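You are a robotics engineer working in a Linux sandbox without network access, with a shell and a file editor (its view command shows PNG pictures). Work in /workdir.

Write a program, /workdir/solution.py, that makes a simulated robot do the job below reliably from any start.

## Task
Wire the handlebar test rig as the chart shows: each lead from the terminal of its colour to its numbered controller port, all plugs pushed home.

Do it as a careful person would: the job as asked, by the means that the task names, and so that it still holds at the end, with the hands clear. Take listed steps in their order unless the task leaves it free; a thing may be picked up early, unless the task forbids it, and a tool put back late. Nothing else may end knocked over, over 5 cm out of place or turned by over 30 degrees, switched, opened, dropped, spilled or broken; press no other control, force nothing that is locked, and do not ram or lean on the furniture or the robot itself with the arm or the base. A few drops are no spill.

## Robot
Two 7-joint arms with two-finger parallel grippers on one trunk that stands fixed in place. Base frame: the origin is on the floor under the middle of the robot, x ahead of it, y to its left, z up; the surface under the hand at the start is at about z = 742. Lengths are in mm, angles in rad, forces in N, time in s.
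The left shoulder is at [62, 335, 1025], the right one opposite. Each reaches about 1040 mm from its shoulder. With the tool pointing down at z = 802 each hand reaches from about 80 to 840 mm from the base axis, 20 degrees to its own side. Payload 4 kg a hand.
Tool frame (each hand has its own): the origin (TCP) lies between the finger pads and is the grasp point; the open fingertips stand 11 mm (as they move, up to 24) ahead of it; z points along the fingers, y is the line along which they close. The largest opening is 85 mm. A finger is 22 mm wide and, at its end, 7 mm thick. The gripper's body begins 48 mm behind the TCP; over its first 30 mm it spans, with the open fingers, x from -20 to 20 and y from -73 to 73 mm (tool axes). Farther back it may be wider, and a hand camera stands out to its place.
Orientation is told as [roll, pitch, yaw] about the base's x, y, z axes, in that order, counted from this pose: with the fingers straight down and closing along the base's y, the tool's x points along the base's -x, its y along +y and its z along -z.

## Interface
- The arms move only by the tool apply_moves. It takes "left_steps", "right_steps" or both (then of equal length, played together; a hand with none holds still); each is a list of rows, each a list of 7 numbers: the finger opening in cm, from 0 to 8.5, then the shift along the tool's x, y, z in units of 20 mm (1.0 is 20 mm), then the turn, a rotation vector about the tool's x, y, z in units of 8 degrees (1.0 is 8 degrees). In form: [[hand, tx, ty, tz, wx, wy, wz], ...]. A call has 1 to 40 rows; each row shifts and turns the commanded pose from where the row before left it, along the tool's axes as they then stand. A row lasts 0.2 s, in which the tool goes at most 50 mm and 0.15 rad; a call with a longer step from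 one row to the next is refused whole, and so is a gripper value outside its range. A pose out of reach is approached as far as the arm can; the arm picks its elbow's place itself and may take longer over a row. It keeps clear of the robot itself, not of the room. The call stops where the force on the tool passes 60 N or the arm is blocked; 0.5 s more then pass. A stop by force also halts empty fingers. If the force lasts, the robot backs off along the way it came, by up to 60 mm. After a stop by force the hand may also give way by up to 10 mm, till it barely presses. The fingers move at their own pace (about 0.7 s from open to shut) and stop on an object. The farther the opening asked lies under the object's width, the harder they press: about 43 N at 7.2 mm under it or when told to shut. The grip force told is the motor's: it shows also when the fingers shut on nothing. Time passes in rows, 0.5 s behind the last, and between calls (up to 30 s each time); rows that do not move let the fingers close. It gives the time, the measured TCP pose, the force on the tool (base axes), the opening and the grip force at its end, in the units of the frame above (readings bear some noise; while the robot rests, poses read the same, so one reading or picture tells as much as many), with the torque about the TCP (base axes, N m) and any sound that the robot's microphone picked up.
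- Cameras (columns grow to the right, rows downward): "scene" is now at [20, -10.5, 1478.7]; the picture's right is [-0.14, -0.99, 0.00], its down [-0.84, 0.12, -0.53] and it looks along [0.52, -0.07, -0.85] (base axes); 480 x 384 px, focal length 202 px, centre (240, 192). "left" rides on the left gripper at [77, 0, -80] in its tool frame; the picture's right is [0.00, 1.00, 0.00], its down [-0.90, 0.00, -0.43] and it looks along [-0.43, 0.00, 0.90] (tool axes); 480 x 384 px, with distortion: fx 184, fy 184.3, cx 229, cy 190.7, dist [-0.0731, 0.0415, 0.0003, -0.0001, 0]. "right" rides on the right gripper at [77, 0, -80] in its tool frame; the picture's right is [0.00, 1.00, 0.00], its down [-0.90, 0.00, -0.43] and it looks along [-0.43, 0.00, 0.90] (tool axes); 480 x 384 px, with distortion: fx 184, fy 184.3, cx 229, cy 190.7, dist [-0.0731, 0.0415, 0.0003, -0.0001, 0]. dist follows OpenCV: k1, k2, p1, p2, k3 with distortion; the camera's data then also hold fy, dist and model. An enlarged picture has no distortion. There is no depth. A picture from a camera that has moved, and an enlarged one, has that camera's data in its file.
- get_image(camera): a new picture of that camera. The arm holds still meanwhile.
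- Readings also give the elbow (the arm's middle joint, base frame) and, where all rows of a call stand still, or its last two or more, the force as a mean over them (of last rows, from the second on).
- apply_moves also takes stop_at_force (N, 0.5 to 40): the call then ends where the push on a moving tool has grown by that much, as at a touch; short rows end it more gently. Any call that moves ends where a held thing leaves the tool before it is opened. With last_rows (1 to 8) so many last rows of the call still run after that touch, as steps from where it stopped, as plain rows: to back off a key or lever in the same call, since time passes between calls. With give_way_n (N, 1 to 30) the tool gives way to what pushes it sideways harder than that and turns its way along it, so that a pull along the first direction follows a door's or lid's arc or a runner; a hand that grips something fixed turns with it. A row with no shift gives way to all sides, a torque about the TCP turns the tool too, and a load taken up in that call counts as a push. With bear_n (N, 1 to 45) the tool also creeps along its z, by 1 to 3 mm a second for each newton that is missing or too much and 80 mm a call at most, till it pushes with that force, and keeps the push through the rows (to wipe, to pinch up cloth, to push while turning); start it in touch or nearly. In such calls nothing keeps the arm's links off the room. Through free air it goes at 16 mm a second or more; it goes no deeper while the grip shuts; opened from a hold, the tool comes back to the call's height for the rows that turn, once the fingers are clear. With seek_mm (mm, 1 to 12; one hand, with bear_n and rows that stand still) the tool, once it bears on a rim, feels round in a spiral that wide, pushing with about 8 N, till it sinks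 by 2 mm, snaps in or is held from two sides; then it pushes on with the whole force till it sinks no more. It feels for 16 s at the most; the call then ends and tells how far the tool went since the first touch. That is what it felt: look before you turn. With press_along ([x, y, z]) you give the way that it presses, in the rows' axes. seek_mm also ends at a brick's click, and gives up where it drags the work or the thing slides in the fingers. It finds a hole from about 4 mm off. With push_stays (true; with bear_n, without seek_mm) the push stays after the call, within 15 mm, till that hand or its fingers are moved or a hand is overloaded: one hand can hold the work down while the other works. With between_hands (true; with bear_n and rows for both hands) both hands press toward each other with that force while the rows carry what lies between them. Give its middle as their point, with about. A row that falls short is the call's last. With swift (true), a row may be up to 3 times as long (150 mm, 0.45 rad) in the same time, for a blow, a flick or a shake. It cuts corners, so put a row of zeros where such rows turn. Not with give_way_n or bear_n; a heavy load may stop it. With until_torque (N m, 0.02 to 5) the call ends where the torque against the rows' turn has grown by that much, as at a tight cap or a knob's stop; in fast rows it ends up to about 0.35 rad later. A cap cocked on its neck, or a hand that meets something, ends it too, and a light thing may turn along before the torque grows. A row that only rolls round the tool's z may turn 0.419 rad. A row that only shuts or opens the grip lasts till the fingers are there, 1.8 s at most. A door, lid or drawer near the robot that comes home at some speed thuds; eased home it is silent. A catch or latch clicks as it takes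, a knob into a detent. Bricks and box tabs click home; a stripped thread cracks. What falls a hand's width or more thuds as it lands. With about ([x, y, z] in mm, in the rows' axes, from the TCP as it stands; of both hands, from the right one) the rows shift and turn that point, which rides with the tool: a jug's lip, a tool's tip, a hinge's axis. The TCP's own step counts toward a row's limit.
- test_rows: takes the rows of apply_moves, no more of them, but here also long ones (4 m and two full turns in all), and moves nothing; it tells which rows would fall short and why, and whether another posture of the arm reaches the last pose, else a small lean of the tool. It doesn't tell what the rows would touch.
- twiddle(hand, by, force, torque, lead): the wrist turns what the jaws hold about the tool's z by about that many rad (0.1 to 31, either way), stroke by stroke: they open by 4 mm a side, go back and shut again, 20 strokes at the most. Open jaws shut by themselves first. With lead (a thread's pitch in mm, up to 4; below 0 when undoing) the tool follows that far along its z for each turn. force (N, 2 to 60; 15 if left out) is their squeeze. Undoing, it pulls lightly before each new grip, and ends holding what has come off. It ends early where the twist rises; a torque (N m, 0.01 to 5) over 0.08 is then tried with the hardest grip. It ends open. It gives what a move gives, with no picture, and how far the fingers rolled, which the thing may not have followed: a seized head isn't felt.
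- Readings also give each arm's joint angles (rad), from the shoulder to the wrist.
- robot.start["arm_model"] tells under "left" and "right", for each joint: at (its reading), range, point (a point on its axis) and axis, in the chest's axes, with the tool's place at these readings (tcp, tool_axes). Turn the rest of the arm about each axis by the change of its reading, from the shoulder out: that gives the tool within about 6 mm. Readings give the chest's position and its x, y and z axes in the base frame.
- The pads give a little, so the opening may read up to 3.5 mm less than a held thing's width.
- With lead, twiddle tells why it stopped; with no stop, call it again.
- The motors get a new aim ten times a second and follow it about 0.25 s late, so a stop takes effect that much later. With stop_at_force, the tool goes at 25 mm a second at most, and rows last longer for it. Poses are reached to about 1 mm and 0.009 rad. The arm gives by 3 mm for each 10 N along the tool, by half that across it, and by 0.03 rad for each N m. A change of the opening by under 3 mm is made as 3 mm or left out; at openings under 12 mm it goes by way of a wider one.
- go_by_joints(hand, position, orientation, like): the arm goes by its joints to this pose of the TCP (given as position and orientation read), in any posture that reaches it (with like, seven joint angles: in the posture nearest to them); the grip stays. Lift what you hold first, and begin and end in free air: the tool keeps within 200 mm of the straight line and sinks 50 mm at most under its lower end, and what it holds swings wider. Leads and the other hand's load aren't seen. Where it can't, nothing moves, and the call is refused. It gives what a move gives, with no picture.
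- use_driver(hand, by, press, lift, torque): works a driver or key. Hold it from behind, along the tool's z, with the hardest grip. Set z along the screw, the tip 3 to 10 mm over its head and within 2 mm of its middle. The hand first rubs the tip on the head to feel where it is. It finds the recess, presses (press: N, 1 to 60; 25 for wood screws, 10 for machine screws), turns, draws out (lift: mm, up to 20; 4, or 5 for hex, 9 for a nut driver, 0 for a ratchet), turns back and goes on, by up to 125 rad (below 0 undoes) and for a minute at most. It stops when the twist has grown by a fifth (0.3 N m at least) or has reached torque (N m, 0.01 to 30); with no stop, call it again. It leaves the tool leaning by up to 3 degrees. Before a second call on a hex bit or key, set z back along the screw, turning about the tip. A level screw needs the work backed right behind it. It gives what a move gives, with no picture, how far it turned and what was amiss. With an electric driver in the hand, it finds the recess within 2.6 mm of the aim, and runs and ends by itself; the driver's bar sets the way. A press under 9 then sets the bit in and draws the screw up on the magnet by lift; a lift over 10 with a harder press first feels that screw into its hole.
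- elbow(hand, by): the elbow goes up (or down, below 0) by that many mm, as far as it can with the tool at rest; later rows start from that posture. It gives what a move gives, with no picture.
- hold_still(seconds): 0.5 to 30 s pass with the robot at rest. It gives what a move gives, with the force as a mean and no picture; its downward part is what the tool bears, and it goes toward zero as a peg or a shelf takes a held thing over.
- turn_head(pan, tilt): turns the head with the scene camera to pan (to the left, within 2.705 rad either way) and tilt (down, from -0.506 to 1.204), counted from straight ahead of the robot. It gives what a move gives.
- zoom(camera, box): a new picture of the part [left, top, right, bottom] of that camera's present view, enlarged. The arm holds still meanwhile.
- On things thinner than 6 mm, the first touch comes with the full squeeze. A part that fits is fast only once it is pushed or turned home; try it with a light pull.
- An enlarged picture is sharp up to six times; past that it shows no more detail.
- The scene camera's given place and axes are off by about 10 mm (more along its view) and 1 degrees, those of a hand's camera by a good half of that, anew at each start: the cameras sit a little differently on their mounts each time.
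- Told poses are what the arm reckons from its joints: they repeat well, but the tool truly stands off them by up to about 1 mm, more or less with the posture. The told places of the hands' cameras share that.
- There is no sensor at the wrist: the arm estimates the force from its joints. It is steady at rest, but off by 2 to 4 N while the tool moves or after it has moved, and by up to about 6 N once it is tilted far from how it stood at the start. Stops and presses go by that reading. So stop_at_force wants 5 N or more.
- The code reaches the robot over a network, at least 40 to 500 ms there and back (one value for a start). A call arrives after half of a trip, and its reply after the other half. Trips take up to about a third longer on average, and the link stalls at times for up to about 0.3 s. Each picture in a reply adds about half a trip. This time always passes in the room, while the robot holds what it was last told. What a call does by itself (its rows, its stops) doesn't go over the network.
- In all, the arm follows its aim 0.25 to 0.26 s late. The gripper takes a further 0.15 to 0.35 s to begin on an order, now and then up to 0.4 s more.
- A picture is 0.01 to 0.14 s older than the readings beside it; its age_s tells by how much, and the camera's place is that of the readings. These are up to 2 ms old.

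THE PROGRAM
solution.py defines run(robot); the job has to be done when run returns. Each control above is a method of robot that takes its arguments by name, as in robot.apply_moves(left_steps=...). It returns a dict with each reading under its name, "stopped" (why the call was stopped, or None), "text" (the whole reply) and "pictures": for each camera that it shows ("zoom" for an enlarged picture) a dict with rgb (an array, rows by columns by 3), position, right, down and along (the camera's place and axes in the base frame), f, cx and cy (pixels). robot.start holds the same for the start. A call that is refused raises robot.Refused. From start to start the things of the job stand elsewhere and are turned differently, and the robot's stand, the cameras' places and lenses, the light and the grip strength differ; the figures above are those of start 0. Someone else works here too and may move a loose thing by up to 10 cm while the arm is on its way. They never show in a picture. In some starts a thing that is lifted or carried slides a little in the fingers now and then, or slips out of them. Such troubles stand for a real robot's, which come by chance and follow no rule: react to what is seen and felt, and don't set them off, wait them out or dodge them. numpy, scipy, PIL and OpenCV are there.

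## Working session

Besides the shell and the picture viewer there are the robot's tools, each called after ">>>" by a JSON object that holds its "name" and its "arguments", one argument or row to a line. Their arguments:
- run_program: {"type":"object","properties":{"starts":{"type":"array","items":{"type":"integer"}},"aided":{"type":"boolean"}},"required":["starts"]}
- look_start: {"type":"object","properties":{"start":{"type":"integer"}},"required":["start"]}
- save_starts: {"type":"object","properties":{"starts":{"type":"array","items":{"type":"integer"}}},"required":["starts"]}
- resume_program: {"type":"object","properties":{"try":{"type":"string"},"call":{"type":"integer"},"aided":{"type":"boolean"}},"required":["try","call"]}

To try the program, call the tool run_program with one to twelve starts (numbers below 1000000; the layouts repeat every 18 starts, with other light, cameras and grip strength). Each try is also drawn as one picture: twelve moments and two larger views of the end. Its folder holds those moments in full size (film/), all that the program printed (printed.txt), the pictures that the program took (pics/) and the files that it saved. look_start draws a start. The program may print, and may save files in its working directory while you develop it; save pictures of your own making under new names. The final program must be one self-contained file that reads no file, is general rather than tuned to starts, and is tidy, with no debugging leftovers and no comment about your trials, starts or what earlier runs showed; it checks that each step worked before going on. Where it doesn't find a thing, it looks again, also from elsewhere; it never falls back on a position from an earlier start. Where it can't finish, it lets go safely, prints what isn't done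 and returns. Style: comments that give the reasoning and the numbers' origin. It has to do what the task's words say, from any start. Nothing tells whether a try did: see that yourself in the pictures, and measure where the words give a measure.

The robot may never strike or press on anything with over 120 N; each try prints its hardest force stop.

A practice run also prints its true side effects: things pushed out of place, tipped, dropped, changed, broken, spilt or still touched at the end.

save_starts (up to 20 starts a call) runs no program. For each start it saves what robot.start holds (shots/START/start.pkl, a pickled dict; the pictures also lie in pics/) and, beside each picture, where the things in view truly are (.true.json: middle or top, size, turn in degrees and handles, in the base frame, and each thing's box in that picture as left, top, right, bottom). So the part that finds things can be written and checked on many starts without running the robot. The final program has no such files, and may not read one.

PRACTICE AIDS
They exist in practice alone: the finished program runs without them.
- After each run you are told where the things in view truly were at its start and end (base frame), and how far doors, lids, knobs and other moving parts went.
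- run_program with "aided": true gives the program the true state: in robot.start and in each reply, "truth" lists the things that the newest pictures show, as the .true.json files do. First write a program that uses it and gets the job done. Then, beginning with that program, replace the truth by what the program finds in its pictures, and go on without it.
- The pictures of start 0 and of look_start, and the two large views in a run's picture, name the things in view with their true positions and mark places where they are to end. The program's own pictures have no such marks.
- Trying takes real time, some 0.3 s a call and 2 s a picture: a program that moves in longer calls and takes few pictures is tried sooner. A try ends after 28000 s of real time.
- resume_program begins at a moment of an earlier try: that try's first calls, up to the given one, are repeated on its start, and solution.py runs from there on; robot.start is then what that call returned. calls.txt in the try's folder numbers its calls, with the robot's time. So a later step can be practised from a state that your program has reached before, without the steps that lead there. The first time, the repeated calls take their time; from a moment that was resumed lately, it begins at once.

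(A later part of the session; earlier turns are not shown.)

```bash
cd /workdir && ls runs | tail -20 && wc -l src/* && python3 dev/lg2.py runs/020_*
```

```text
015_start48
015_start49
015_start51
016_start118
017_start118
018_start118
019_start118
019_start36
019_start4
019_start41
019_start43
019_start47
019_start48
019_start51
020_start118
020_start36
020_start41
020_start47
020_start48
020_start51
   94 src/10_head.py
   86 src/20_view.py
  144 src/30_rig.py
  248 src/40_leads.py
  222 src/50_arm.py
  278 src/60_hand.py
  380 src/70_job.py
 1452 total
# runs/020_start118
38 yellow yellow R 0 from[-99 -141] 17 ; 64 yellow 5 R 0 from[-117 -73] 15 ; 90 white white L 0 from[-63 80] 5 ; 116 white 3 R 0 from[-66 15] -49 ; 142 blue blue R 0 from[-87 120] 18 ; 176 blue 2 L 0 from[-240 145] 80 ; 202 green 4 R 0 from[-148 280] -30 ; 228 green green L 0 from[-112 341] 71 ; 256 red red R 35 from[-113 -190] 18 ; 272 SHORT each, approached as far as the arm can: row 8 (row 8: the arm would m ; !stop@272 [-270 2 154] [1 3 -0] ; !! 273 red the hand was stopped on its way
276 SHORT pproached as far as the arm can: row 29 (row 29: joint 4 at its end ( ; 278 HEARD thud ; 283 tow red R 0 [-223 -205] [-60 -103 0] ; 296 red red L 0 from[-223 -202] 74 ; brush [-5 1] 0 ; back out ; 326 red 1 R 0 from[-115 -170] -77
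# runs/020_start36
10 SHORT pproached as far as the arm can: row 2 (row 2: joint 4 at its end (1  ; 38 yellow yellow R 0 from[-67 -130] -2 ; 63 yellow 5 R 0 from[-61 -60] -2 ; 88 white white R 20 from[-63 -25] -10 ; 122 white 3 R 0 from[-237 66] -87 ; 148 blue blue R 0 from[-72 158] 2 ; 181 blue 2 R 0 from[-223 107] 79 ; 206 green 4 R 0 from[-117 230] 14 ; brush [8 -7] -0 ; 243 green green L 0 from[-124 221] 45 ; brush [2 -2] 0 ; 273 red red R 20 from[-70 -181] -21 ; brush [0 0] -0 ; 310 red 1 R 0 from[-281 -57] -95
# runs/020_start41
38 yellow yellow R 0 from[-57 -133] 35 ; 65 yellow 5 R 0 from[-100 -74] 37 ; 91 white white L 0 from[-90 63] 5 ; 117 white 3 R 0 from[-87 -9] -44 ; 143 blue blue R 0 ; 144 SHORT oached as far as the arm can: row 13 (row 13: joint 4 at its end (1 i from[-47 169] 32 ; 177 blue 2 L 0 from[-243 163] 85 ; 203 green 4 L 20 from[-88 281] -18 ; brush [11 -13] -0 ; !! 215 green the plug is not cleanly in the fingers
221 green 4 L 20 from[-88 282] -19 ; brush [13 -7] -0 ; 241 SHORT ch, approached as far as the arm can: row 15 (row 15: the arm would m ; !stop@241 [-230 93 251] [0 1 0] ; !! 242 green the hand was stopped on its way
246 SHORT pproached as far as the arm can: row 28 (row 28: joint 4 at its end ( ; 248 HEARD thud ; 253 tow green L 0 [-228 232] [-0 -80 0] ; 266 green 4 R 0 from[-148 196] 17 ; brush [-10 2] -0 ; high 15 ; !! 275 green the fingers came down on something
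281 green 4 R 0 from[-138 188] 6 ; brush [14 1] -0 ; !! 293 green the plug is not cleanly in the fingers
299 tow red R 0 [-256 -216] [0 50 0] ; 312 red red R 20 from[-61 -225] -10 ; brush [0 2] 0 ; 348 SHORT hed as far as the arm can: row 14 (row 14: joint 1, 7 at its end (1 i ; 351 red 1 R 0 from[-265 -93] -99 ; brush [0 2] -0 ; back out ; 382 tow green L 0 [-253 169] [-31 -115 0] ; 395 green 4 R 0 from[-202 120] 50 ; brush [-9 -11] -0 ; high 13 ; !! 404 green the fingers came down on something
410 green 4 R 0 from[-201 120] 49 ; brush [-11 -13] -0 ; high 8 ; !! 419 green the fingers came down on something
425 tow green L 0 [-244 72] [-40 -69 0] ; 438 green 4 R 0 from[-233 37] 28 ; 463 STOP stopped in row 2 (right hand): it sank and bears again, or is held fro ; seek 12 snap s ; 472 INSPECT 4 3 ; 489 green green L 0 from[-185 298] 78
# runs/020_start47
40 yellow yellow R 0 from[-105 -144] 7 ; 66 yellow 5 R 0 from[-114 -71] 17 ; 92 green 4 R 0 from[-101 171] -3 ; 118 green green L 0 from[-95 242] 38 ; 145 white white L 0 from[-95 50] -32 ; 183 search white [-175 37] 87 1 ; 183 white 3 L 0 ; !! 187 white the plug is not where it seemed to be
197 search white [-176 34] 88 0 ; 197 tow white L 0 [-195 186] [-35 35 0] ; 211 white 3 R 0 from[-171 50] -126 ; back out ; 242 search blue [-160 16] 104 2 ; 242 blue blue R 0 from[-174 19] -27 ; brush [5 10] -0 ; back out ; 280 blue 2 L 0 from[-242 142] 86 ; 306 red red R 20 from[-105 -209] 2 ; brush [0 0] -0 ; 326 SHORT each, approached as far as the arm can: row 9 (row 9: the arm would m ; !stop@326 [-271 33 340] [-1 -0 2] ; !! 327 red the hand was stopped on its way
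332 SHORT approached as far as the arm can: row 1 (row 1: joint 4 at its end (1 ; 334 HEARD thud ; 339 tow red R 0 [-317 -72] [60 -103 0] ; 353 red red L 0 from[-225 -161] 28 ; brush [-8 2] 0 ; back out ; 383 red 1 R 0 from[-210 -116] -94 ; brush [-2 0] -0 ; back out
# runs/020_start48
9 SHORT proached as far as the arm can: row 6 (row 6: joint 4 at its end (1 i ; 11 SHORT pproached as far as the arm can: row 1 (row 1: joint 4 at its end (1  ; 39 yellow yellow R 0 from[-105 -133] -1 ; 65 yellow 5 R 0 from[-101 -62] 14 ; 91 white white L 0 ; 92 SHORT oached as far as the arm can: row 13 (row 13: joint 4 at its end (1 i from[-93 62] -6 ; 117 white 3 R 0 from[-100 -9] -62 ; 143 blue blue R 0 from[-117 160] -11 ; !stop@155 [-122 160 140] [2 0 -1] ; !! 156 blue the hand was stopped on its way
165 tow blue R 0 [-201 148] [-0 -80 0] ; 178 blue blue R 0 ; 179 SHORT roached as far as the arm can: row 13 (row 13: joint 7 at its end (1  from[-112 174] 46 ; !stop@196 [-121 -133 86] [2 -2 -0] ; !! 197 blue the hand was stopped on its way
201 SHORT approached as far as the arm can: row 2 (row 2: joint 4 at its end (1 ; 203 HEARD thud ; !! 208 blue no hand gets at the cord
210 blue blue R 0 from[-226 -4] -41 ; 235 blue 2 L 35 from[-261 152] 108 ; 260 green 4 R 0 from[-148 293] 13 ; 285 green green L 20 from[-164 354] 88 ; 311 red red R 20 from[-90 -216] -1 ; brush [0 0] 0 ; 349 red 1 R 0 from[-250 -87] -93 ; brush [0 2] 0 ; back out
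# runs/020_start51
40 yellow yellow R 0 from[-71 -169] 26 ; 66 yellow 5 R 0 from[-77 -93] 21 ; 92 white white L 0 from[-85 58] 3 ; 117 white 3 R 0 from[-77 -13] -62 ; 143 blue blue R 0 from[-62 136] 9 ; 177 blue 2 R 0 from[-200 74] 80 ; 203 green 4 R 0 from[-123 191] 26 ; brush [0 0] -0 ; !stop@219 [-127 189 131] [5 1 -3] ; !! 220 green the hand was stopped on its way
229 tow green L 0 [-128 199] [56 -56 0] ; !! 234 green the fingers did not close on the cord
240 green 4 L 20 from[-126 246] 79 ; brush [-7 7] 0 ; back out ; 279 green green L 0 from[-243 263] 80 ; 306 red red R 35 from[-136 -182] 14 ; 341 red 1 R 0 from[-179 -126] -83 ; brush [0 -5] -0
```

```bash
cd /workdir && cat src/10_head.py src/50_arm.py
```

```text
"""Wires the handlebar test rig as its chart shows.

The head camera finds the rig and reads the chart. All three cameras are then calibrated on the
rig's ten sockets, whose spacing is known. After that one step is repeated: look at the whole
bench, check the plugs that are in, and take the next loose plug to its socket. Each plug is
found again from close above before it is gripped, and measured between the fingers before it
is pushed in. Every step starts from fresh pictures, so a plug that slips or a lead that someone
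moves is simply found again.

Lengths are in mm, angles in rad, forces in N. The sizes of rig, bench and leads were measured
in the cameras' pictures; those of the robot come from its description.
"""
import itertools
from collections import Counter
from contextlib import suppress
from dataclasses import dataclass

import cv2
import numpy as np
from scipy import ndimage
from scipy.optimize import least_squares
from scipy.spatial.transform import Rotation

SIDE = {"left": 1, "right": -1}
UP = np.array([0.0, 0.0, 1.0])
BENCH_GUESS = 742.0         # the height given for the surface; only the first search uses it

# The sockets stand in one level row on the rig's front; this is how far each is left of port 3.
TERMINALS = {"white": 340.0, "red": 250.0, "green": 160.0, "blue": -160.0, "yellow": -250.0}
PORTS = {1: 68.0, 2: 34.0, 3: 0.0, 4: -34.0, 5: -68.0}
SOCKETS = {**TERMINALS, **PORTS}
COLOURS = tuple(TERMINALS)
SOCKET_HEIGHT = 42.0        # above the bench
SOCKET_RADIUS = 8.0         # of the dark disc round the hole

# A plug, along its axis from the middle of its body: steel pin, coloured body, black boot, cord.
PIN_TIP, BODY_FRONT, BODY_REAR, BOOT_END = 24.0, 14.0, -14.5, -24.0
PLUG_RADIUS = 6.0
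HOME = PIN_TIP - BODY_FRONT     # how deep the pin is in when the body meets the socket
CORD_LENGTH = 420.0


class Trouble(Exception):
    """A step did not work out."""


class Missing(Trouble):
    """A closer look shows no plug where one seemed to lie."""


class Snagged(Trouble):
    """Something held the hand back, and it has returned to where that move began."""


def heading(yaw):
    return np.array([np.cos(yaw), np.sin(yaw), 0.0])


def leftward(yaw):
    return np.array([-np.sin(yaw), np.cos(yaw), 0.0])


def bearing(vector):
    return np.arctan2(vector[1], vector[0])


def wrap(angle):
    return (angle + np.pi) % (2 * np.pi) - np.pi


def apart(a, b):
    """The distance between points as seen from above."""
    return np.linalg.norm(a[..., :2] - b[..., :2], axis=-1)


@dataclass
class Rig:
    """Where the rig stands: the mouth of port 3, and the way that plugs go in.
    Its own coordinates are (inward, left, up); the leads lie at negative `inward`."""
    origin: np.ndarray
    yaw: float

    def point(self, inward, left, up=0.0):
        return self.origin + inward * heading(self.yaw) + left * leftward(self.yaw) + up * UP

    def socket(self, name):
        return self.point(0.0, SOCKETS[name])

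    def local(self, points):
        return (points - self.origin) @ np.array([heading(self.yaw), leftward(self.yaw), UP]).T

    @property
    def bench(self):
        return self.origin[2] - SOCKET_HEIGHT


# ---------------------------------------------------------------- moving

FINGERS_DOWN = np.diag([-1.0, 1.0, -1.0])       # the tool's axes at orientation [0, 0, 0]
CAMERA_PLACE = np.array([77.0, 0.0, -80.0])     # a hand's camera in the tool's axes; only for aiming zooms
CAMERA_AXES = np.array([[0.0, 1.0, 0.0], [-0.903, 0.0, -0.43], [-0.43, 0.0, 0.903]])
EASY_POSTURE = [-0.7, 0.35, -0.7, 1.6, 0.25, 1.3, 2.5]      # elbow up, each joint well inside its range


def tool_axes(yaw, pitch=0.0):
    return Rotation.from_euler("ZY", [yaw, pitch]).as_matrix() @ FINGERS_DOWN


class Arm:
    """One arm with its gripper and camera. A pose is (position, matrix of the tool's axes)."""

    def __init__(self, robot, name):
        self.robot, self.name = robot, name
        self.reply = robot.start
        self.aim = self.pose        # rows count from the commanded pose, not from the measured one
        self.jaws = 85.0
        self.mount = np.zeros(6)
        self.rig = None             # as this arm sees it, so that its own 1 mm of error cancels
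        self.parked = False

    def read(self, what):
        return np.array(self.reply[f"{self.name}_{what}"], float)

    @property
    def pose(self):
        return self.read("position"), Rotation.from_euler("xyz", self.read("orientation")).as_matrix() @ FINGERS_DOWN

    def rows(self, path, step, turn):
        """The path as rows of at most `step` and `turn`, in their units of 1 cm, 20 mm and 8 degrees."""
        rows = []
        position, axes = self.aim
        for goal, goal_axes in path:
            twist = Rotation.from_matrix(axes.T @ goal_axes).as_rotvec()
            count = int(max(np.linalg.norm(goal - position) / step, np.linalg.norm(twist) / turn)) + 1
            for _ in range(count):
                shift = axes.T @ (goal - position) / count
                rows.append([float(v) for v in (self.jaws / 10, *shift / 20, *np.degrees(twist) / count / 8)])
                axes = axes @ Rotation.from_rotvec(twist / count).as_matrix()
            position = goal
        return rows

    def can_follow(self, path):
        rows = self.rows(path, 150.0, 0.5)
        return len(rows) <= 40 and "fall short" not in self.robot.test_rows(**{f"{self.name}_steps": rows})["text"]

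    def move(self, *path, step=40.0, jaws=None, **options):
        """Goes through the poses in straight lines, and tells whether it got to the last one."""
        if jaws is not None:
            self.jaws = jaws
        self.parked = False
        rows = self.rows(path, step, 0.12)
        for first in range(0, len(rows), 40):
            self.reply = self.robot.apply_moves(**{f"{self.name}_steps": rows[first:first + 40]}, **options)
            if self.reply["stopped"] or "out of reach" in self.reply["text"]:
                self.aim = self.pose
                return False
        self.aim = path[-1]
        return True

    def shift(self, by, **options):
        return self.move((self.aim[0] + by, self.aim[1]), **options)

    def set_jaws(self, opening):
        self.move(self.aim, jaws=opening)

    def relax(self):
        """Aims at where the tool is, so that it pushes no more."""
        self.move(self.pose)

    def rise(self):
        """Goes up till no cord can hang on the fingers: a wired one reaches 230 mm over the bench.
        One that has caught on them is slackened and then tried harder, from a little farther back.
        At the worst that draws a plug, which is put in again."""
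        for force in (10.0, 10.0, 20.0, 40.0):
            position, axes = self.aim
            if position[2] > BENCH_GUESS + 250:
                return
            self.move((np.r_[position[:2], BENCH_GUESS + 260], axes), stop_at_force=force)
            if not self.reply["stopped"]:
                return
            log("  rise stopped", self.pose[0], self.read("wrist_force"))  #D
            self.move((position, axes), (position + [-25.0, 0.0, 5.0], axes), stop_at_force=10.0)
        raise Trouble("a cord holds the hand")

    def park(self):
        """Goes out of the head camera's view of bench and chart, and unwinds the arm if need be."""
        if self.parked:
            return
        self.rise()
        position, yaw = np.array([430.0, SIDE[self.name] * 430.0, 1030.0]), SIDE[self.name] * 0.45
        arrived = self.move((position, tool_axes(yaw)), step=48.0)
        if not arrived or np.abs(self.read("joint angles") - EASY_POSTURE).max() > 0.8:
            try:
                self.reply = self.robot.go_by_joints(hand=self.name, position=position.tolist(),
                                                     orientation=[0.0, 0.0, yaw], like=EASY_POSTURE)
                self.aim = self.pose if self.reply["stopped"] else (position, tool_axes(yaw))
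            except self.robot.Refused:
                log("go_by_joints refused")  #D
                self.move((position, tool_axes(yaw)))
        self.parked = True

    def look(self):
        return View(self.robot.get_image(camera=self.name)["pictures"][self.name], self.mount)

    def look_at(self, points):
        """An enlarged picture of the points."""
        position, axes = self.pose
        right, down, along = CAMERA_AXES @ axes.T
        whole = View(dict(self.robot.start["pictures"][self.name], position=position + axes @ CAMERA_PLACE,
                          right=right, down=down, along=along), self.mount)
        return View(self.robot.zoom(camera=self.name, box=whole.zoom_box(points))["pictures"]["zoom"], self.mount)


# ---------------------------------------------------------------- finding one's bearings

class Survey:
    """Finds the rig, reads the chart and calibrates all three cameras on the sockets. As told,
    the cameras are off by 5 to 10 mm, while a 4 mm pin has to meet its hole within about one."""

    def __init__(self, robot, arms):
        self.robot, self.arms = robot, arms
        self.scene_mount = np.zeros(6)
        rig = self.find_rig()
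        self.chart = self.find_chart(rig)
        for arm in arms:
            self.calibrate(arm, rig)
            arm.park()
            rig = arm.rig
        self.rig = Rig(np.mean([arm.rig.origin for arm in arms], axis=0), np.mean([arm.rig.yaw for arm in arms]))
        self.calibrate_scene()

    def scene_zoom(self, points):
        return View(self.robot.zoom(camera="scene", box=self.scene.zoom_box(points))["pictures"]["zoom"], self.scene_mount)

    def bench_views(self):
        """The bench in front of the rig, in two halves so that a cord is some three pixels wide."""
        return [self.scene_zoom([self.rig.point(inward, left, -SOCKET_HEIGHT) for inward in (-370, 50) for left in span])
                for span in ((-30, 480), (-440, 70))]

    def find_rig(self):
        for arm in self.arms:
            arm.park()
        for pan in (None, 0.0, 0.5, -0.5):
            if pan is not None:
                self.robot.turn_head(pan=pan, tilt=0.9)
            self.scene = View(self.robot.get_image(camera="scene")["pictures"]["scene"])
            rig = rough_rig(self.scene)
            if rig is not None:
                return rig
        raise Trouble("the rig is not to be seen")

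    def chart_views(self, rig):
        """Views of the chart for as long as they are asked for: from the head, then from the hands."""
        for width, top in ((280, 400), (380, 500), (200, 350)):
            yield self.scene_zoom([rig.point(inward, left, up) for inward, up in ((100, 0), (200, top))
                                   for left in (-width, width)])
        for arm in self.arms:
            arm.move((rig.point(-130, SIDE[arm.name] * 120, 300), tool_axes(rig.yaw, np.radians(-60))))
            view = arm.look()
            arm.park()
            yield view

    def find_chart(self, rig):
        """The first reading that two views agree on, or else the only one that there is."""
        readings = []
        for view in self.chart_views(rig):
            reading = read_chart(view, rig)
            log("chart", reading)  #D
            if reading in readings:
                return reading
            if reading is not None:
                readings.append(reading)
        if len(readings) != 1:
            raise Trouble("the chart can't be read")
        return readings[0]

    def calibrate(self, arm, rough):
        """Looks at the sockets with the hand turned about all three axes; only so can an error of
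        the camera's mount be told from one of the rig's place."""
        # (aside from port 3, yaw, pitch and roll in degrees, distance). The wide views take in
        # terminals as well, which settles which port is which, and they are clear of the handlebar
        # even if the rig is 100 mm nearer than it seems. The close ones need one of them first.
        wide = [(70, 0, -35, 0, 130), (110, 0, -30, 0, 150), (20, 0, -45, 0, 150)]
        close = [(40, 40, -25, 0, 90), (90, 5, -20, 25, 90), (90, 5, -20, -25, 90), (110, 0, -8, 0, 90), (140, -10, -45, 0, 90)]
        side, sightings, rig, miss = SIDE[arm.name], [], rough, np.inf
        for stations, enough, doubt in ((wide, 1, 90), (close * 2, 6, 16)):
            for aside, yaw, pitch, roll, distance in stations:
                turn = Rotation.from_euler("xyz", [roll, pitch, np.degrees(rig.yaw) + side * yaw], degrees=True)
                axes = turn.as_matrix() @ FINGERS_DOWN
                arm.move((rig.point(0, side * aside) - distance * axes[:, 2], axes), jaws=85.0)
                view = arm.look()
                if seen := find_sockets(view, rig, doubt):
                    sightings.append((view.picture, seen))
                    arm.mount, rig, miss = adjust(sightings, rough, rig_doubt=50.0, mount_doubt=6.0)
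                    log("cal", arm.name, len(seen), arm.mount[:3], rig.origin, np.degrees(rig.yaw), miss)  #D
                if len(sightings) == enough:
                    break
            if not sightings:
                break
        if len(sightings) < 3 or miss > 1.5:
            raise Trouble(f"the {arm.name} hand's camera does not find the sockets")
        arm.rig = rig

    def calibrate_scene(self):
        """Fits the head camera to the rig as the hands found it, from closer views if need be."""
        sightings = []
        for width in (None, 120, 240):
            views = self.bench_views() if width is None else [
                self.scene_zoom([self.rig.point(0, left - width), self.rig.point(0, left + width)]) for left in (170, -100)]
            sightings += [(view.picture, seen) for view in views if (seen := find_sockets(view, self.rig, 70))]
            if sum(len(seen) for _, seen in sightings) >= len(SOCKETS):
                break
        if sightings:       # without any, its told place has to do: the hands look again anyway
            self.scene_mount, _, _ = adjust(sightings, self.rig, rig_doubt=0.05, mount_doubt=12.0)
            self.scene = View(self.scene.picture, self.scene_mount)
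        log("scene", [len(s) for _, s in sightings], self.scene_mount)  #D
```

```bash
cd /workdir && cat src/60_hand.py
```

```text
# ---------------------------------------------------------------- handling a plug

FINGERTIP = 24.0        # how far the nearly shut fingertips stand ahead of the TCP
FINGER_HALF_WIDTH, FINGER_THICKNESS = 11.0, 7.0
GRIP_AT = -5.0          # along the plug: the fingers then end 8 mm short of the rig when it is home
JAWS = 22.0             # leaves 5 mm on each side of a plug, and still fits between two ports
# Heights of the fingertips above the bench: just over a lying plug; with a held plug well over
# those that are in; and for looking down, with the hand over the handlebar's height.
SKIM, CARRY, HOVER = 14.0, 70.0, 115.0
HANGING = CORD_LENGTH + 80      # height of the TCP from which a whole lead hangs free
LEANS = np.radians([0, 20, 35])


def lying_hold(height, dip=0.0):
    """The hold on a plug that lies flat, gripped with the fingertips so high above the bench."""
    return Hold(np.array([GRIP_AT, 0.0, FINGERTIP + height - PLUG_RADIUS]), dip)


class Hand(Arm):
    """An arm that takes, carries, plugs in and lays down. It grips from above, with its camera
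    over the cord. With flip = pi it grips the other way round, which only serves for laying down."""

    def __init__(self, robot, name):
        super().__init__(robot, name)
        self.floor = 0.5            # where the fingertips last met the bare bench, against where it is seen
        self.lying = lying_hold(1.0)

    @property
    def height(self):
        return self.pose[0][2] - FINGERTIP - self.rig.bench

    @property
    def holding(self):
        return self.jaws == 0 and self.read("opening") > 1.2        # a cord reads 2 to 3

    @property
    def snapped(self):
        return "snap" in str(self.reply.get("heard"))

    def over(self, plug, height, flip=0.0):
        """The pose for gripping the plug, with the fingertips so high above the bench."""
        return np.r_[plug.point(GRIP_AT)[:2], self.rig.bench + FINGERTIP + height], tool_axes(plug.yaw + flip)

    def raised(self, height):
        """The present pose, but with the fingertips so high above the bench."""
        return np.r_[self.aim[0][:2], self.rig.bench + FINGERTIP + height], self.aim[1]

    def before(self, socket, hold, lean, depth, up=0.0):
        """The pose that puts the pin's tip so deep into the socket, in line with it. Leaning
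        turns the hand about the plug's axis toward its own shoulder, which lengthens its reach."""
        axes = Rotation.from_euler("ZXY", [self.rig.yaw, -SIDE[self.name] * lean, -hold.dip]).as_matrix() @ FINGERS_DOWN
        return self.rig.point(depth, SOCKETS[socket], up) - axes @ hold.point(PIN_TIP), axes

    def way_out(self, plug, spot, onward, height):
        """Up, till the whole lead has slid from under whatever lies on it; the plug goes nose up,
        so that no cord stays on its tail. Then over to the spot, and on and down from there,
        which lays the lead out on top of all."""
        def aloft(point, up, yaw):
            return np.r_[point[:2], self.rig.bench + up], tool_axes(yaw, -0.8)
        return [aloft(plug.centre, 150, plug.yaw), aloft(plug.centre - 60 * heading(self.rig.yaw), height, plug.yaw),
                aloft(spot, height, self.rig.yaw), aloft(spot + 200 * onward, height - 220, self.rig.yaw)]

    def way_to(self, socket, hold, lean):
        """Over the cords of the plugs that are in, then down with the pin 22 mm short of the
        socket: room for a plug that has slid forward in the fingers."""
        return [self.before(socket, hold, lean, depth, up) for depth, up in ((-65, 34), (-22, 34), (-22, 0))]

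    def reach_for(self, socket, lean):
        """The poses that plugging in may call for. A plug that sits nose up takes the wrist
        farther out, and the arm has to aim well past home to push."""
        hold = lying_hold(1.0, dip=-0.1)
        return self.way_to(socket, hold, lean) + [self.before(socket, hold, lean, 35), self.before(socket, hold, lean, HOME, 30)]

    def can_grip(self, plug, flip=0.0, then=()):
        """Whether the fingers clear the rig's base board (it juts out 15 mm), the camera clears
        the handlebar (45 mm in), and the arm reaches the plug and the poses that are to follow."""
        position, axes = self.over(plug, 1, flip)
        tips = position + np.array([[x, y, 0] for x in (-FINGER_HALF_WIDTH, FINGER_HALF_WIDTH)
                                    for y in (-JAWS / 2 - FINGER_THICKNESS, JAWS / 2 + FINGER_THICKNESS)]) @ axes.T
        if self.rig.local(tips)[:, 0].max() > -18 or self.rig.local(position + 105 * axes[:, 0])[0] > 25:
            return False
        return self.can_follow([self.over(plug, height, flip) for height in (HOVER, 1, CARRY)] + list(then))

    def gently(self, *path):
        """Moves with a stop at 8 N: twice the force reading's error, and no harm to a caught cord.
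        After a stop it goes back the way it came, which slackens and unwinds that cord."""
        passed = [self.aim]
        for pose in path:
            if not self.move(pose, step=20.0, stop_at_force=8.0):
                log("  stopped", self.reply["stopped"], self.rig.local(self.pose[0]), self.read("wrist_force"))  #D
                self.move(*reversed(passed), step=20.0, stop_at_force=15.0)
                raise Snagged("the hand was stopped on its way")
            passed.append(pose)

    def touch_down(self):
        """Lowers the fingers from close above till they touch, and tells at what height that is."""
        self.move(self.raised(-4), step=4.0, stop_at_force=5.0)
        if abs(self.height) < 2.0 and not self.holding:     # a cord under them would make it 4
            self.floor = self.height
        return self.height

    def look_down(self, point, yaw, level, aside=0.0):
        """A close plan of the surroundings of a point. With the hand 50 mm beyond it, the camera
        is nearly straight above it; but the fingers don't go over the rig."""
        lookout = np.r_[point[:2], self.rig.bench + FINGERTIP + HOVER] + 50 * heading(yaw) + aside * leftward(yaw)
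        lookout -= max(0.0, self.rig.local(lookout)[0] + 10) * heading(self.rig.yaw)
        self.move((lookout, tool_axes(yaw)), jaws=JAWS, step=48.0)
        middle = np.r_[point[:2], level]
        view = self.look_at(plane_grid(middle, heading(yaw), (-55, 55), leftward(yaw), (-55, 55), 110))
        return Plan([view], middle, yaw, (-110, 90), (-100, 100), 0.5)

    def looks_down(self, point, yaw, level):
        """Plans from above and, if asked for, from aside: a cord in the air then hides another part."""
        return (self.look_down(point, yaw, level, aside * SIDE[self.name]) for aside in (0.0, 45.0))

    def find_again(self, plug, flip):
        for plan in self.looks_down(plug.centre, plug.yaw + flip, self.rig.bench + PLUG_RADIUS):
            near = [found for found in plan.plugs(plug.colour)
                    if apart(found.centre, plug.centre) < 30 and abs(wrap(found.yaw - plug.yaw)) < 0.8]
            if near:        # a lead's two plugs may lie side by side, so nearness counts as well
                return max(near, key=lambda found: found.score - apart(found.centre, plug.centre) / 50), plan
        raise Missing("the plug is not where it seemed to be")

    def come_down(self, plug, flip, plan, room):
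        """Brings the open fingers over the plug. Where a cord is in their way, they come down
        shut at the nearest free place, slide over the plug and open there: that brushes it aside."""
        length = (GRIP_AT - FINGER_HALF_WIDTH, GRIP_AT + FINGER_HALF_WIDTH)
        skim = self.floor + SKIM
        if plan.values(room, plug.patch(length, JAWS / 2 + FINGER_THICKNESS)).min() > 2:
            self.move(self.over(plug, CARRY, flip))
            self.gently(self.over(plug, skim + 4, flip))
            return
        shifts = plane_grid(np.zeros(3), heading(plug.yaw), (-45, 45), leftward(plug.yaw), (-45, 45), 3.0)
        for shift in sorted(shifts.reshape(-1, 3), key=np.linalg.norm):
            tips = plug.moved(shift).patch(length, FINGER_THICKNESS)
            if plan.values(room, tips).min() > 3.5 and self.rig.local(tips)[..., 0].max() < -25:
                log("  brush", shift[:2], self.floor)  #D
                self.move(self.over(plug.moved(shift), CARRY, flip), jaws=0.0)
                self.set_jaws(0.0)
                self.gently(self.over(plug.moved(shift), skim, flip), self.over(plug, skim, flip))
                self.set_jaws(JAWS)
                self.look_in_hand()  #D
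                return
        raise Trouble("there is no room for the fingers")

    def grip(self, plug, height, flip):
        self.move(self.over(plug, height, flip), jaws=JAWS)
        self.set_jaws(0.0)
        self.lying = lying_hold(height)
        log("  grip", height, self.read("opening"))  #D

    def take(self, plug, flip=0.0):
        """Grips the plug and lifts it."""
        plug, plan = self.find_again(plug, flip)
        log("take", self.name, self.rig.local(plug.centre)[:2], np.degrees(plug.yaw), plug.score)  #D
        along, across = ((plan.grid - plug.centre) @ axis for axis in (heading(plug.yaw), leftward(plug.yaw)))
        itself = (np.abs(across) < 10) & (along > -45) & (along < PIN_TIP + 4)
        room = plan.room(np.maximum(plan.others[plug.colour], plan.maps[plug.colour] * ~itself), SOCKET_HEIGHT)
        self.come_down(plug, flip, plan, room)

        # The pads have to reach down to the plug's widest part. Standing on one cord, they still do.
        lowest = self.touch_down() + 1
        if lowest > PLUG_RADIUS + 1.5:
            log("  high", lowest)  #D
            raise Trouble("the fingers came down on something")
        self.grip(plug, lowest, flip)
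        if self.read("opening") > 13.2 and lowest < 3:
            # The body is 12 to 13 mm wide, so a cord is caught beside it; from 4.5 mm up the pads miss that.
            self.grip(plug, 4.5, flip)
        if not 11.0 < self.read("opening") < 14.0:
            raise Trouble("the fingers did not close on the plug")
        if not flip:
            self.see_hold(plug.colour)
        if plan.values(room, plug.patch((0, PIN_TIP), PLUG_RADIUS)).min() < 4:
            # A cord lies across its nose and would ride up on it, so the plug backs out first.
            log("  back out")  #D
            self.gently((self.aim[0] - 25 * heading(plug.yaw) + UP, self.aim[1]))
        self.gently(self.raised(CARRY))

    def look_in_hand(self):
        position, axes = self.pose
        return self.look_at(position + np.array([[x, y, 19.0] for x in (-55, 32) for y in (-20, 20)]) @ axes.T)

    def see_hold(self, colour):
        if not self.holding:
            raise Trouble("the plug has slipped from the fingers")
        hold = measure_hold(self.look_in_hand(), self.pose, self.lying, colour)
        if hold is None:
            raise Trouble("the plug is not cleanly in the fingers")
        return hold

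    def depth(self, hold):
        """How far the pin's tip is past the rig's front."""
        position, axes = self.pose
        return self.rig.local(position + axes @ hold.point(PIN_TIP))[0]

    def push(self, socket, hold, lean):
        """Pushes straight in till the plug is home or will not go on, and tells whether it snapped.
        The arm gives like a spring, so each 5 mm of aim adds some 7 N. The snap comes up to
        2 mm before home, which is why one more step follows it."""
        snapped = arrived = False
        for aim in np.arange(max(5, self.depth(hold) + 3), 46, 5):
            self.move(self.before(socket, hold, lean, aim), step=3.0)
            force = -self.read("wrist_force") @ heading(self.rig.yaw)
            log("  push", aim, self.depth(hold), force, self.reply.get("heard"))  #D
            snapped |= self.snapped
            on_the_rim = force > 12 and self.depth(hold) < 0.8
            if arrived or on_the_rim or not self.holding:
                break
            arrived = snapped or self.depth(hold) > HOME
        return snapped

    def seek(self, hold):
        """Feels round for the hole, then pushes with the 45 N that a plug takes at the most."""
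        self.relax()
        self.reply = self.robot.apply_moves(**{f"{self.name}_steps": [[0.0] * 7] * 2},
                                            bear_n=45, seek_mm=6, press_along=hold.forward.tolist())
        self.aim = self.pose
        log("  seek", self.depth(hold), self.reply.get("heard"), self.reply["stopped"])  #D
        return self.snapped

    def seat(self, colour, socket, lean):
        """Pushes the held plug home and lets go of it."""
        def looks_home():       # measured anew, since it may have slid in the fingers
            return self.depth(self.see_hold(colour)) > HOME - 1
        for _ in range(3):
            hold = self.see_hold(colour)
            # Lining up a badly tilted plug would bring the hand to the bench or the handlebar,
            # and fingers that stand out past the body would meet the rig before it is home.
            corners = np.array([[-FINGER_HALF_WIDTH, 0, z] for z in (-5, FINGERTIP)])
            if not -0.2 < hold.dip < 0.5 or ((corners - hold.centre) @ hold.forward).max() > BODY_FRONT - 1:
                raise Trouble("the plug sits badly in the fingers")
            if self.depth(hold) < -6:
                self.gently(self.before(socket, hold, lean, -12))
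            if self.push(socket, hold, lean) or looks_home() or self.seek(hold) or looks_home():
                self.relax()
                self.set_jaws(JAWS - 1)
                self.shift(-50 * self.aim[1][:, 2] - 5 * heading(self.rig.yaw), stop_at_force=10.0)
                return
            self.move(self.before(socket, hold, lean, -22), step=4.0)
        raise Trouble("the plug does not go in")

    def reseat(self, colour, socket, gap):
        """Grips a plug that stands out of its socket, where it is, and pushes it home."""
        lean = next((lean for lean in LEANS if self.can_follow(self.reach_for(socket, lean))), LEANS[-1])
        self.lying = lying_hold(1.0)
        position, axes = self.before(socket, self.lying, lean, HOME - gap)
        self.move((position - 45 * axes[:, 2], axes), jaws=JAWS - 2)
        self.gently((position, axes))
        self.set_jaws(0.0)
        self.seat(colour, socket, lean)

    def drag(self, cord, pull, flip):
        """Pinches a cord on the bench, draws it along low down, and lets go."""
        self.move(self.over(cord, HOVER, flip), self.over(cord, CARRY, flip), jaws=JAWS - 4)
        self.gently(self.over(cord, 12, flip))
        if self.touch_down() > 6:
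            raise Trouble("the fingers came down on something")
        self.move(self.raised(self.height + 0.6))
        self.set_jaws(0.0)
        log("  cord", self.height, self.read("opening"))  #D
        if not self.holding:
            raise Trouble("the fingers did not close on the cord")
        self.gently(self.over(cord, 5, flip), self.over(cord.moved(pull), 5, flip))
        self.let_go()

    def lay(self, spot, flip=0.0):
        """Lays down what the hand holds."""
        self.gently(self.raised(CARRY), self.over(spot, CARRY, flip), self.over(spot, 20, flip))
        self.touch_down()
        self.let_go()

    def let_go(self):
        """Opens, wide enough for a plug that swings round to come free."""
        self.shift(UP)
        self.set_jaws(36.0 if self.holding else JAWS)
```

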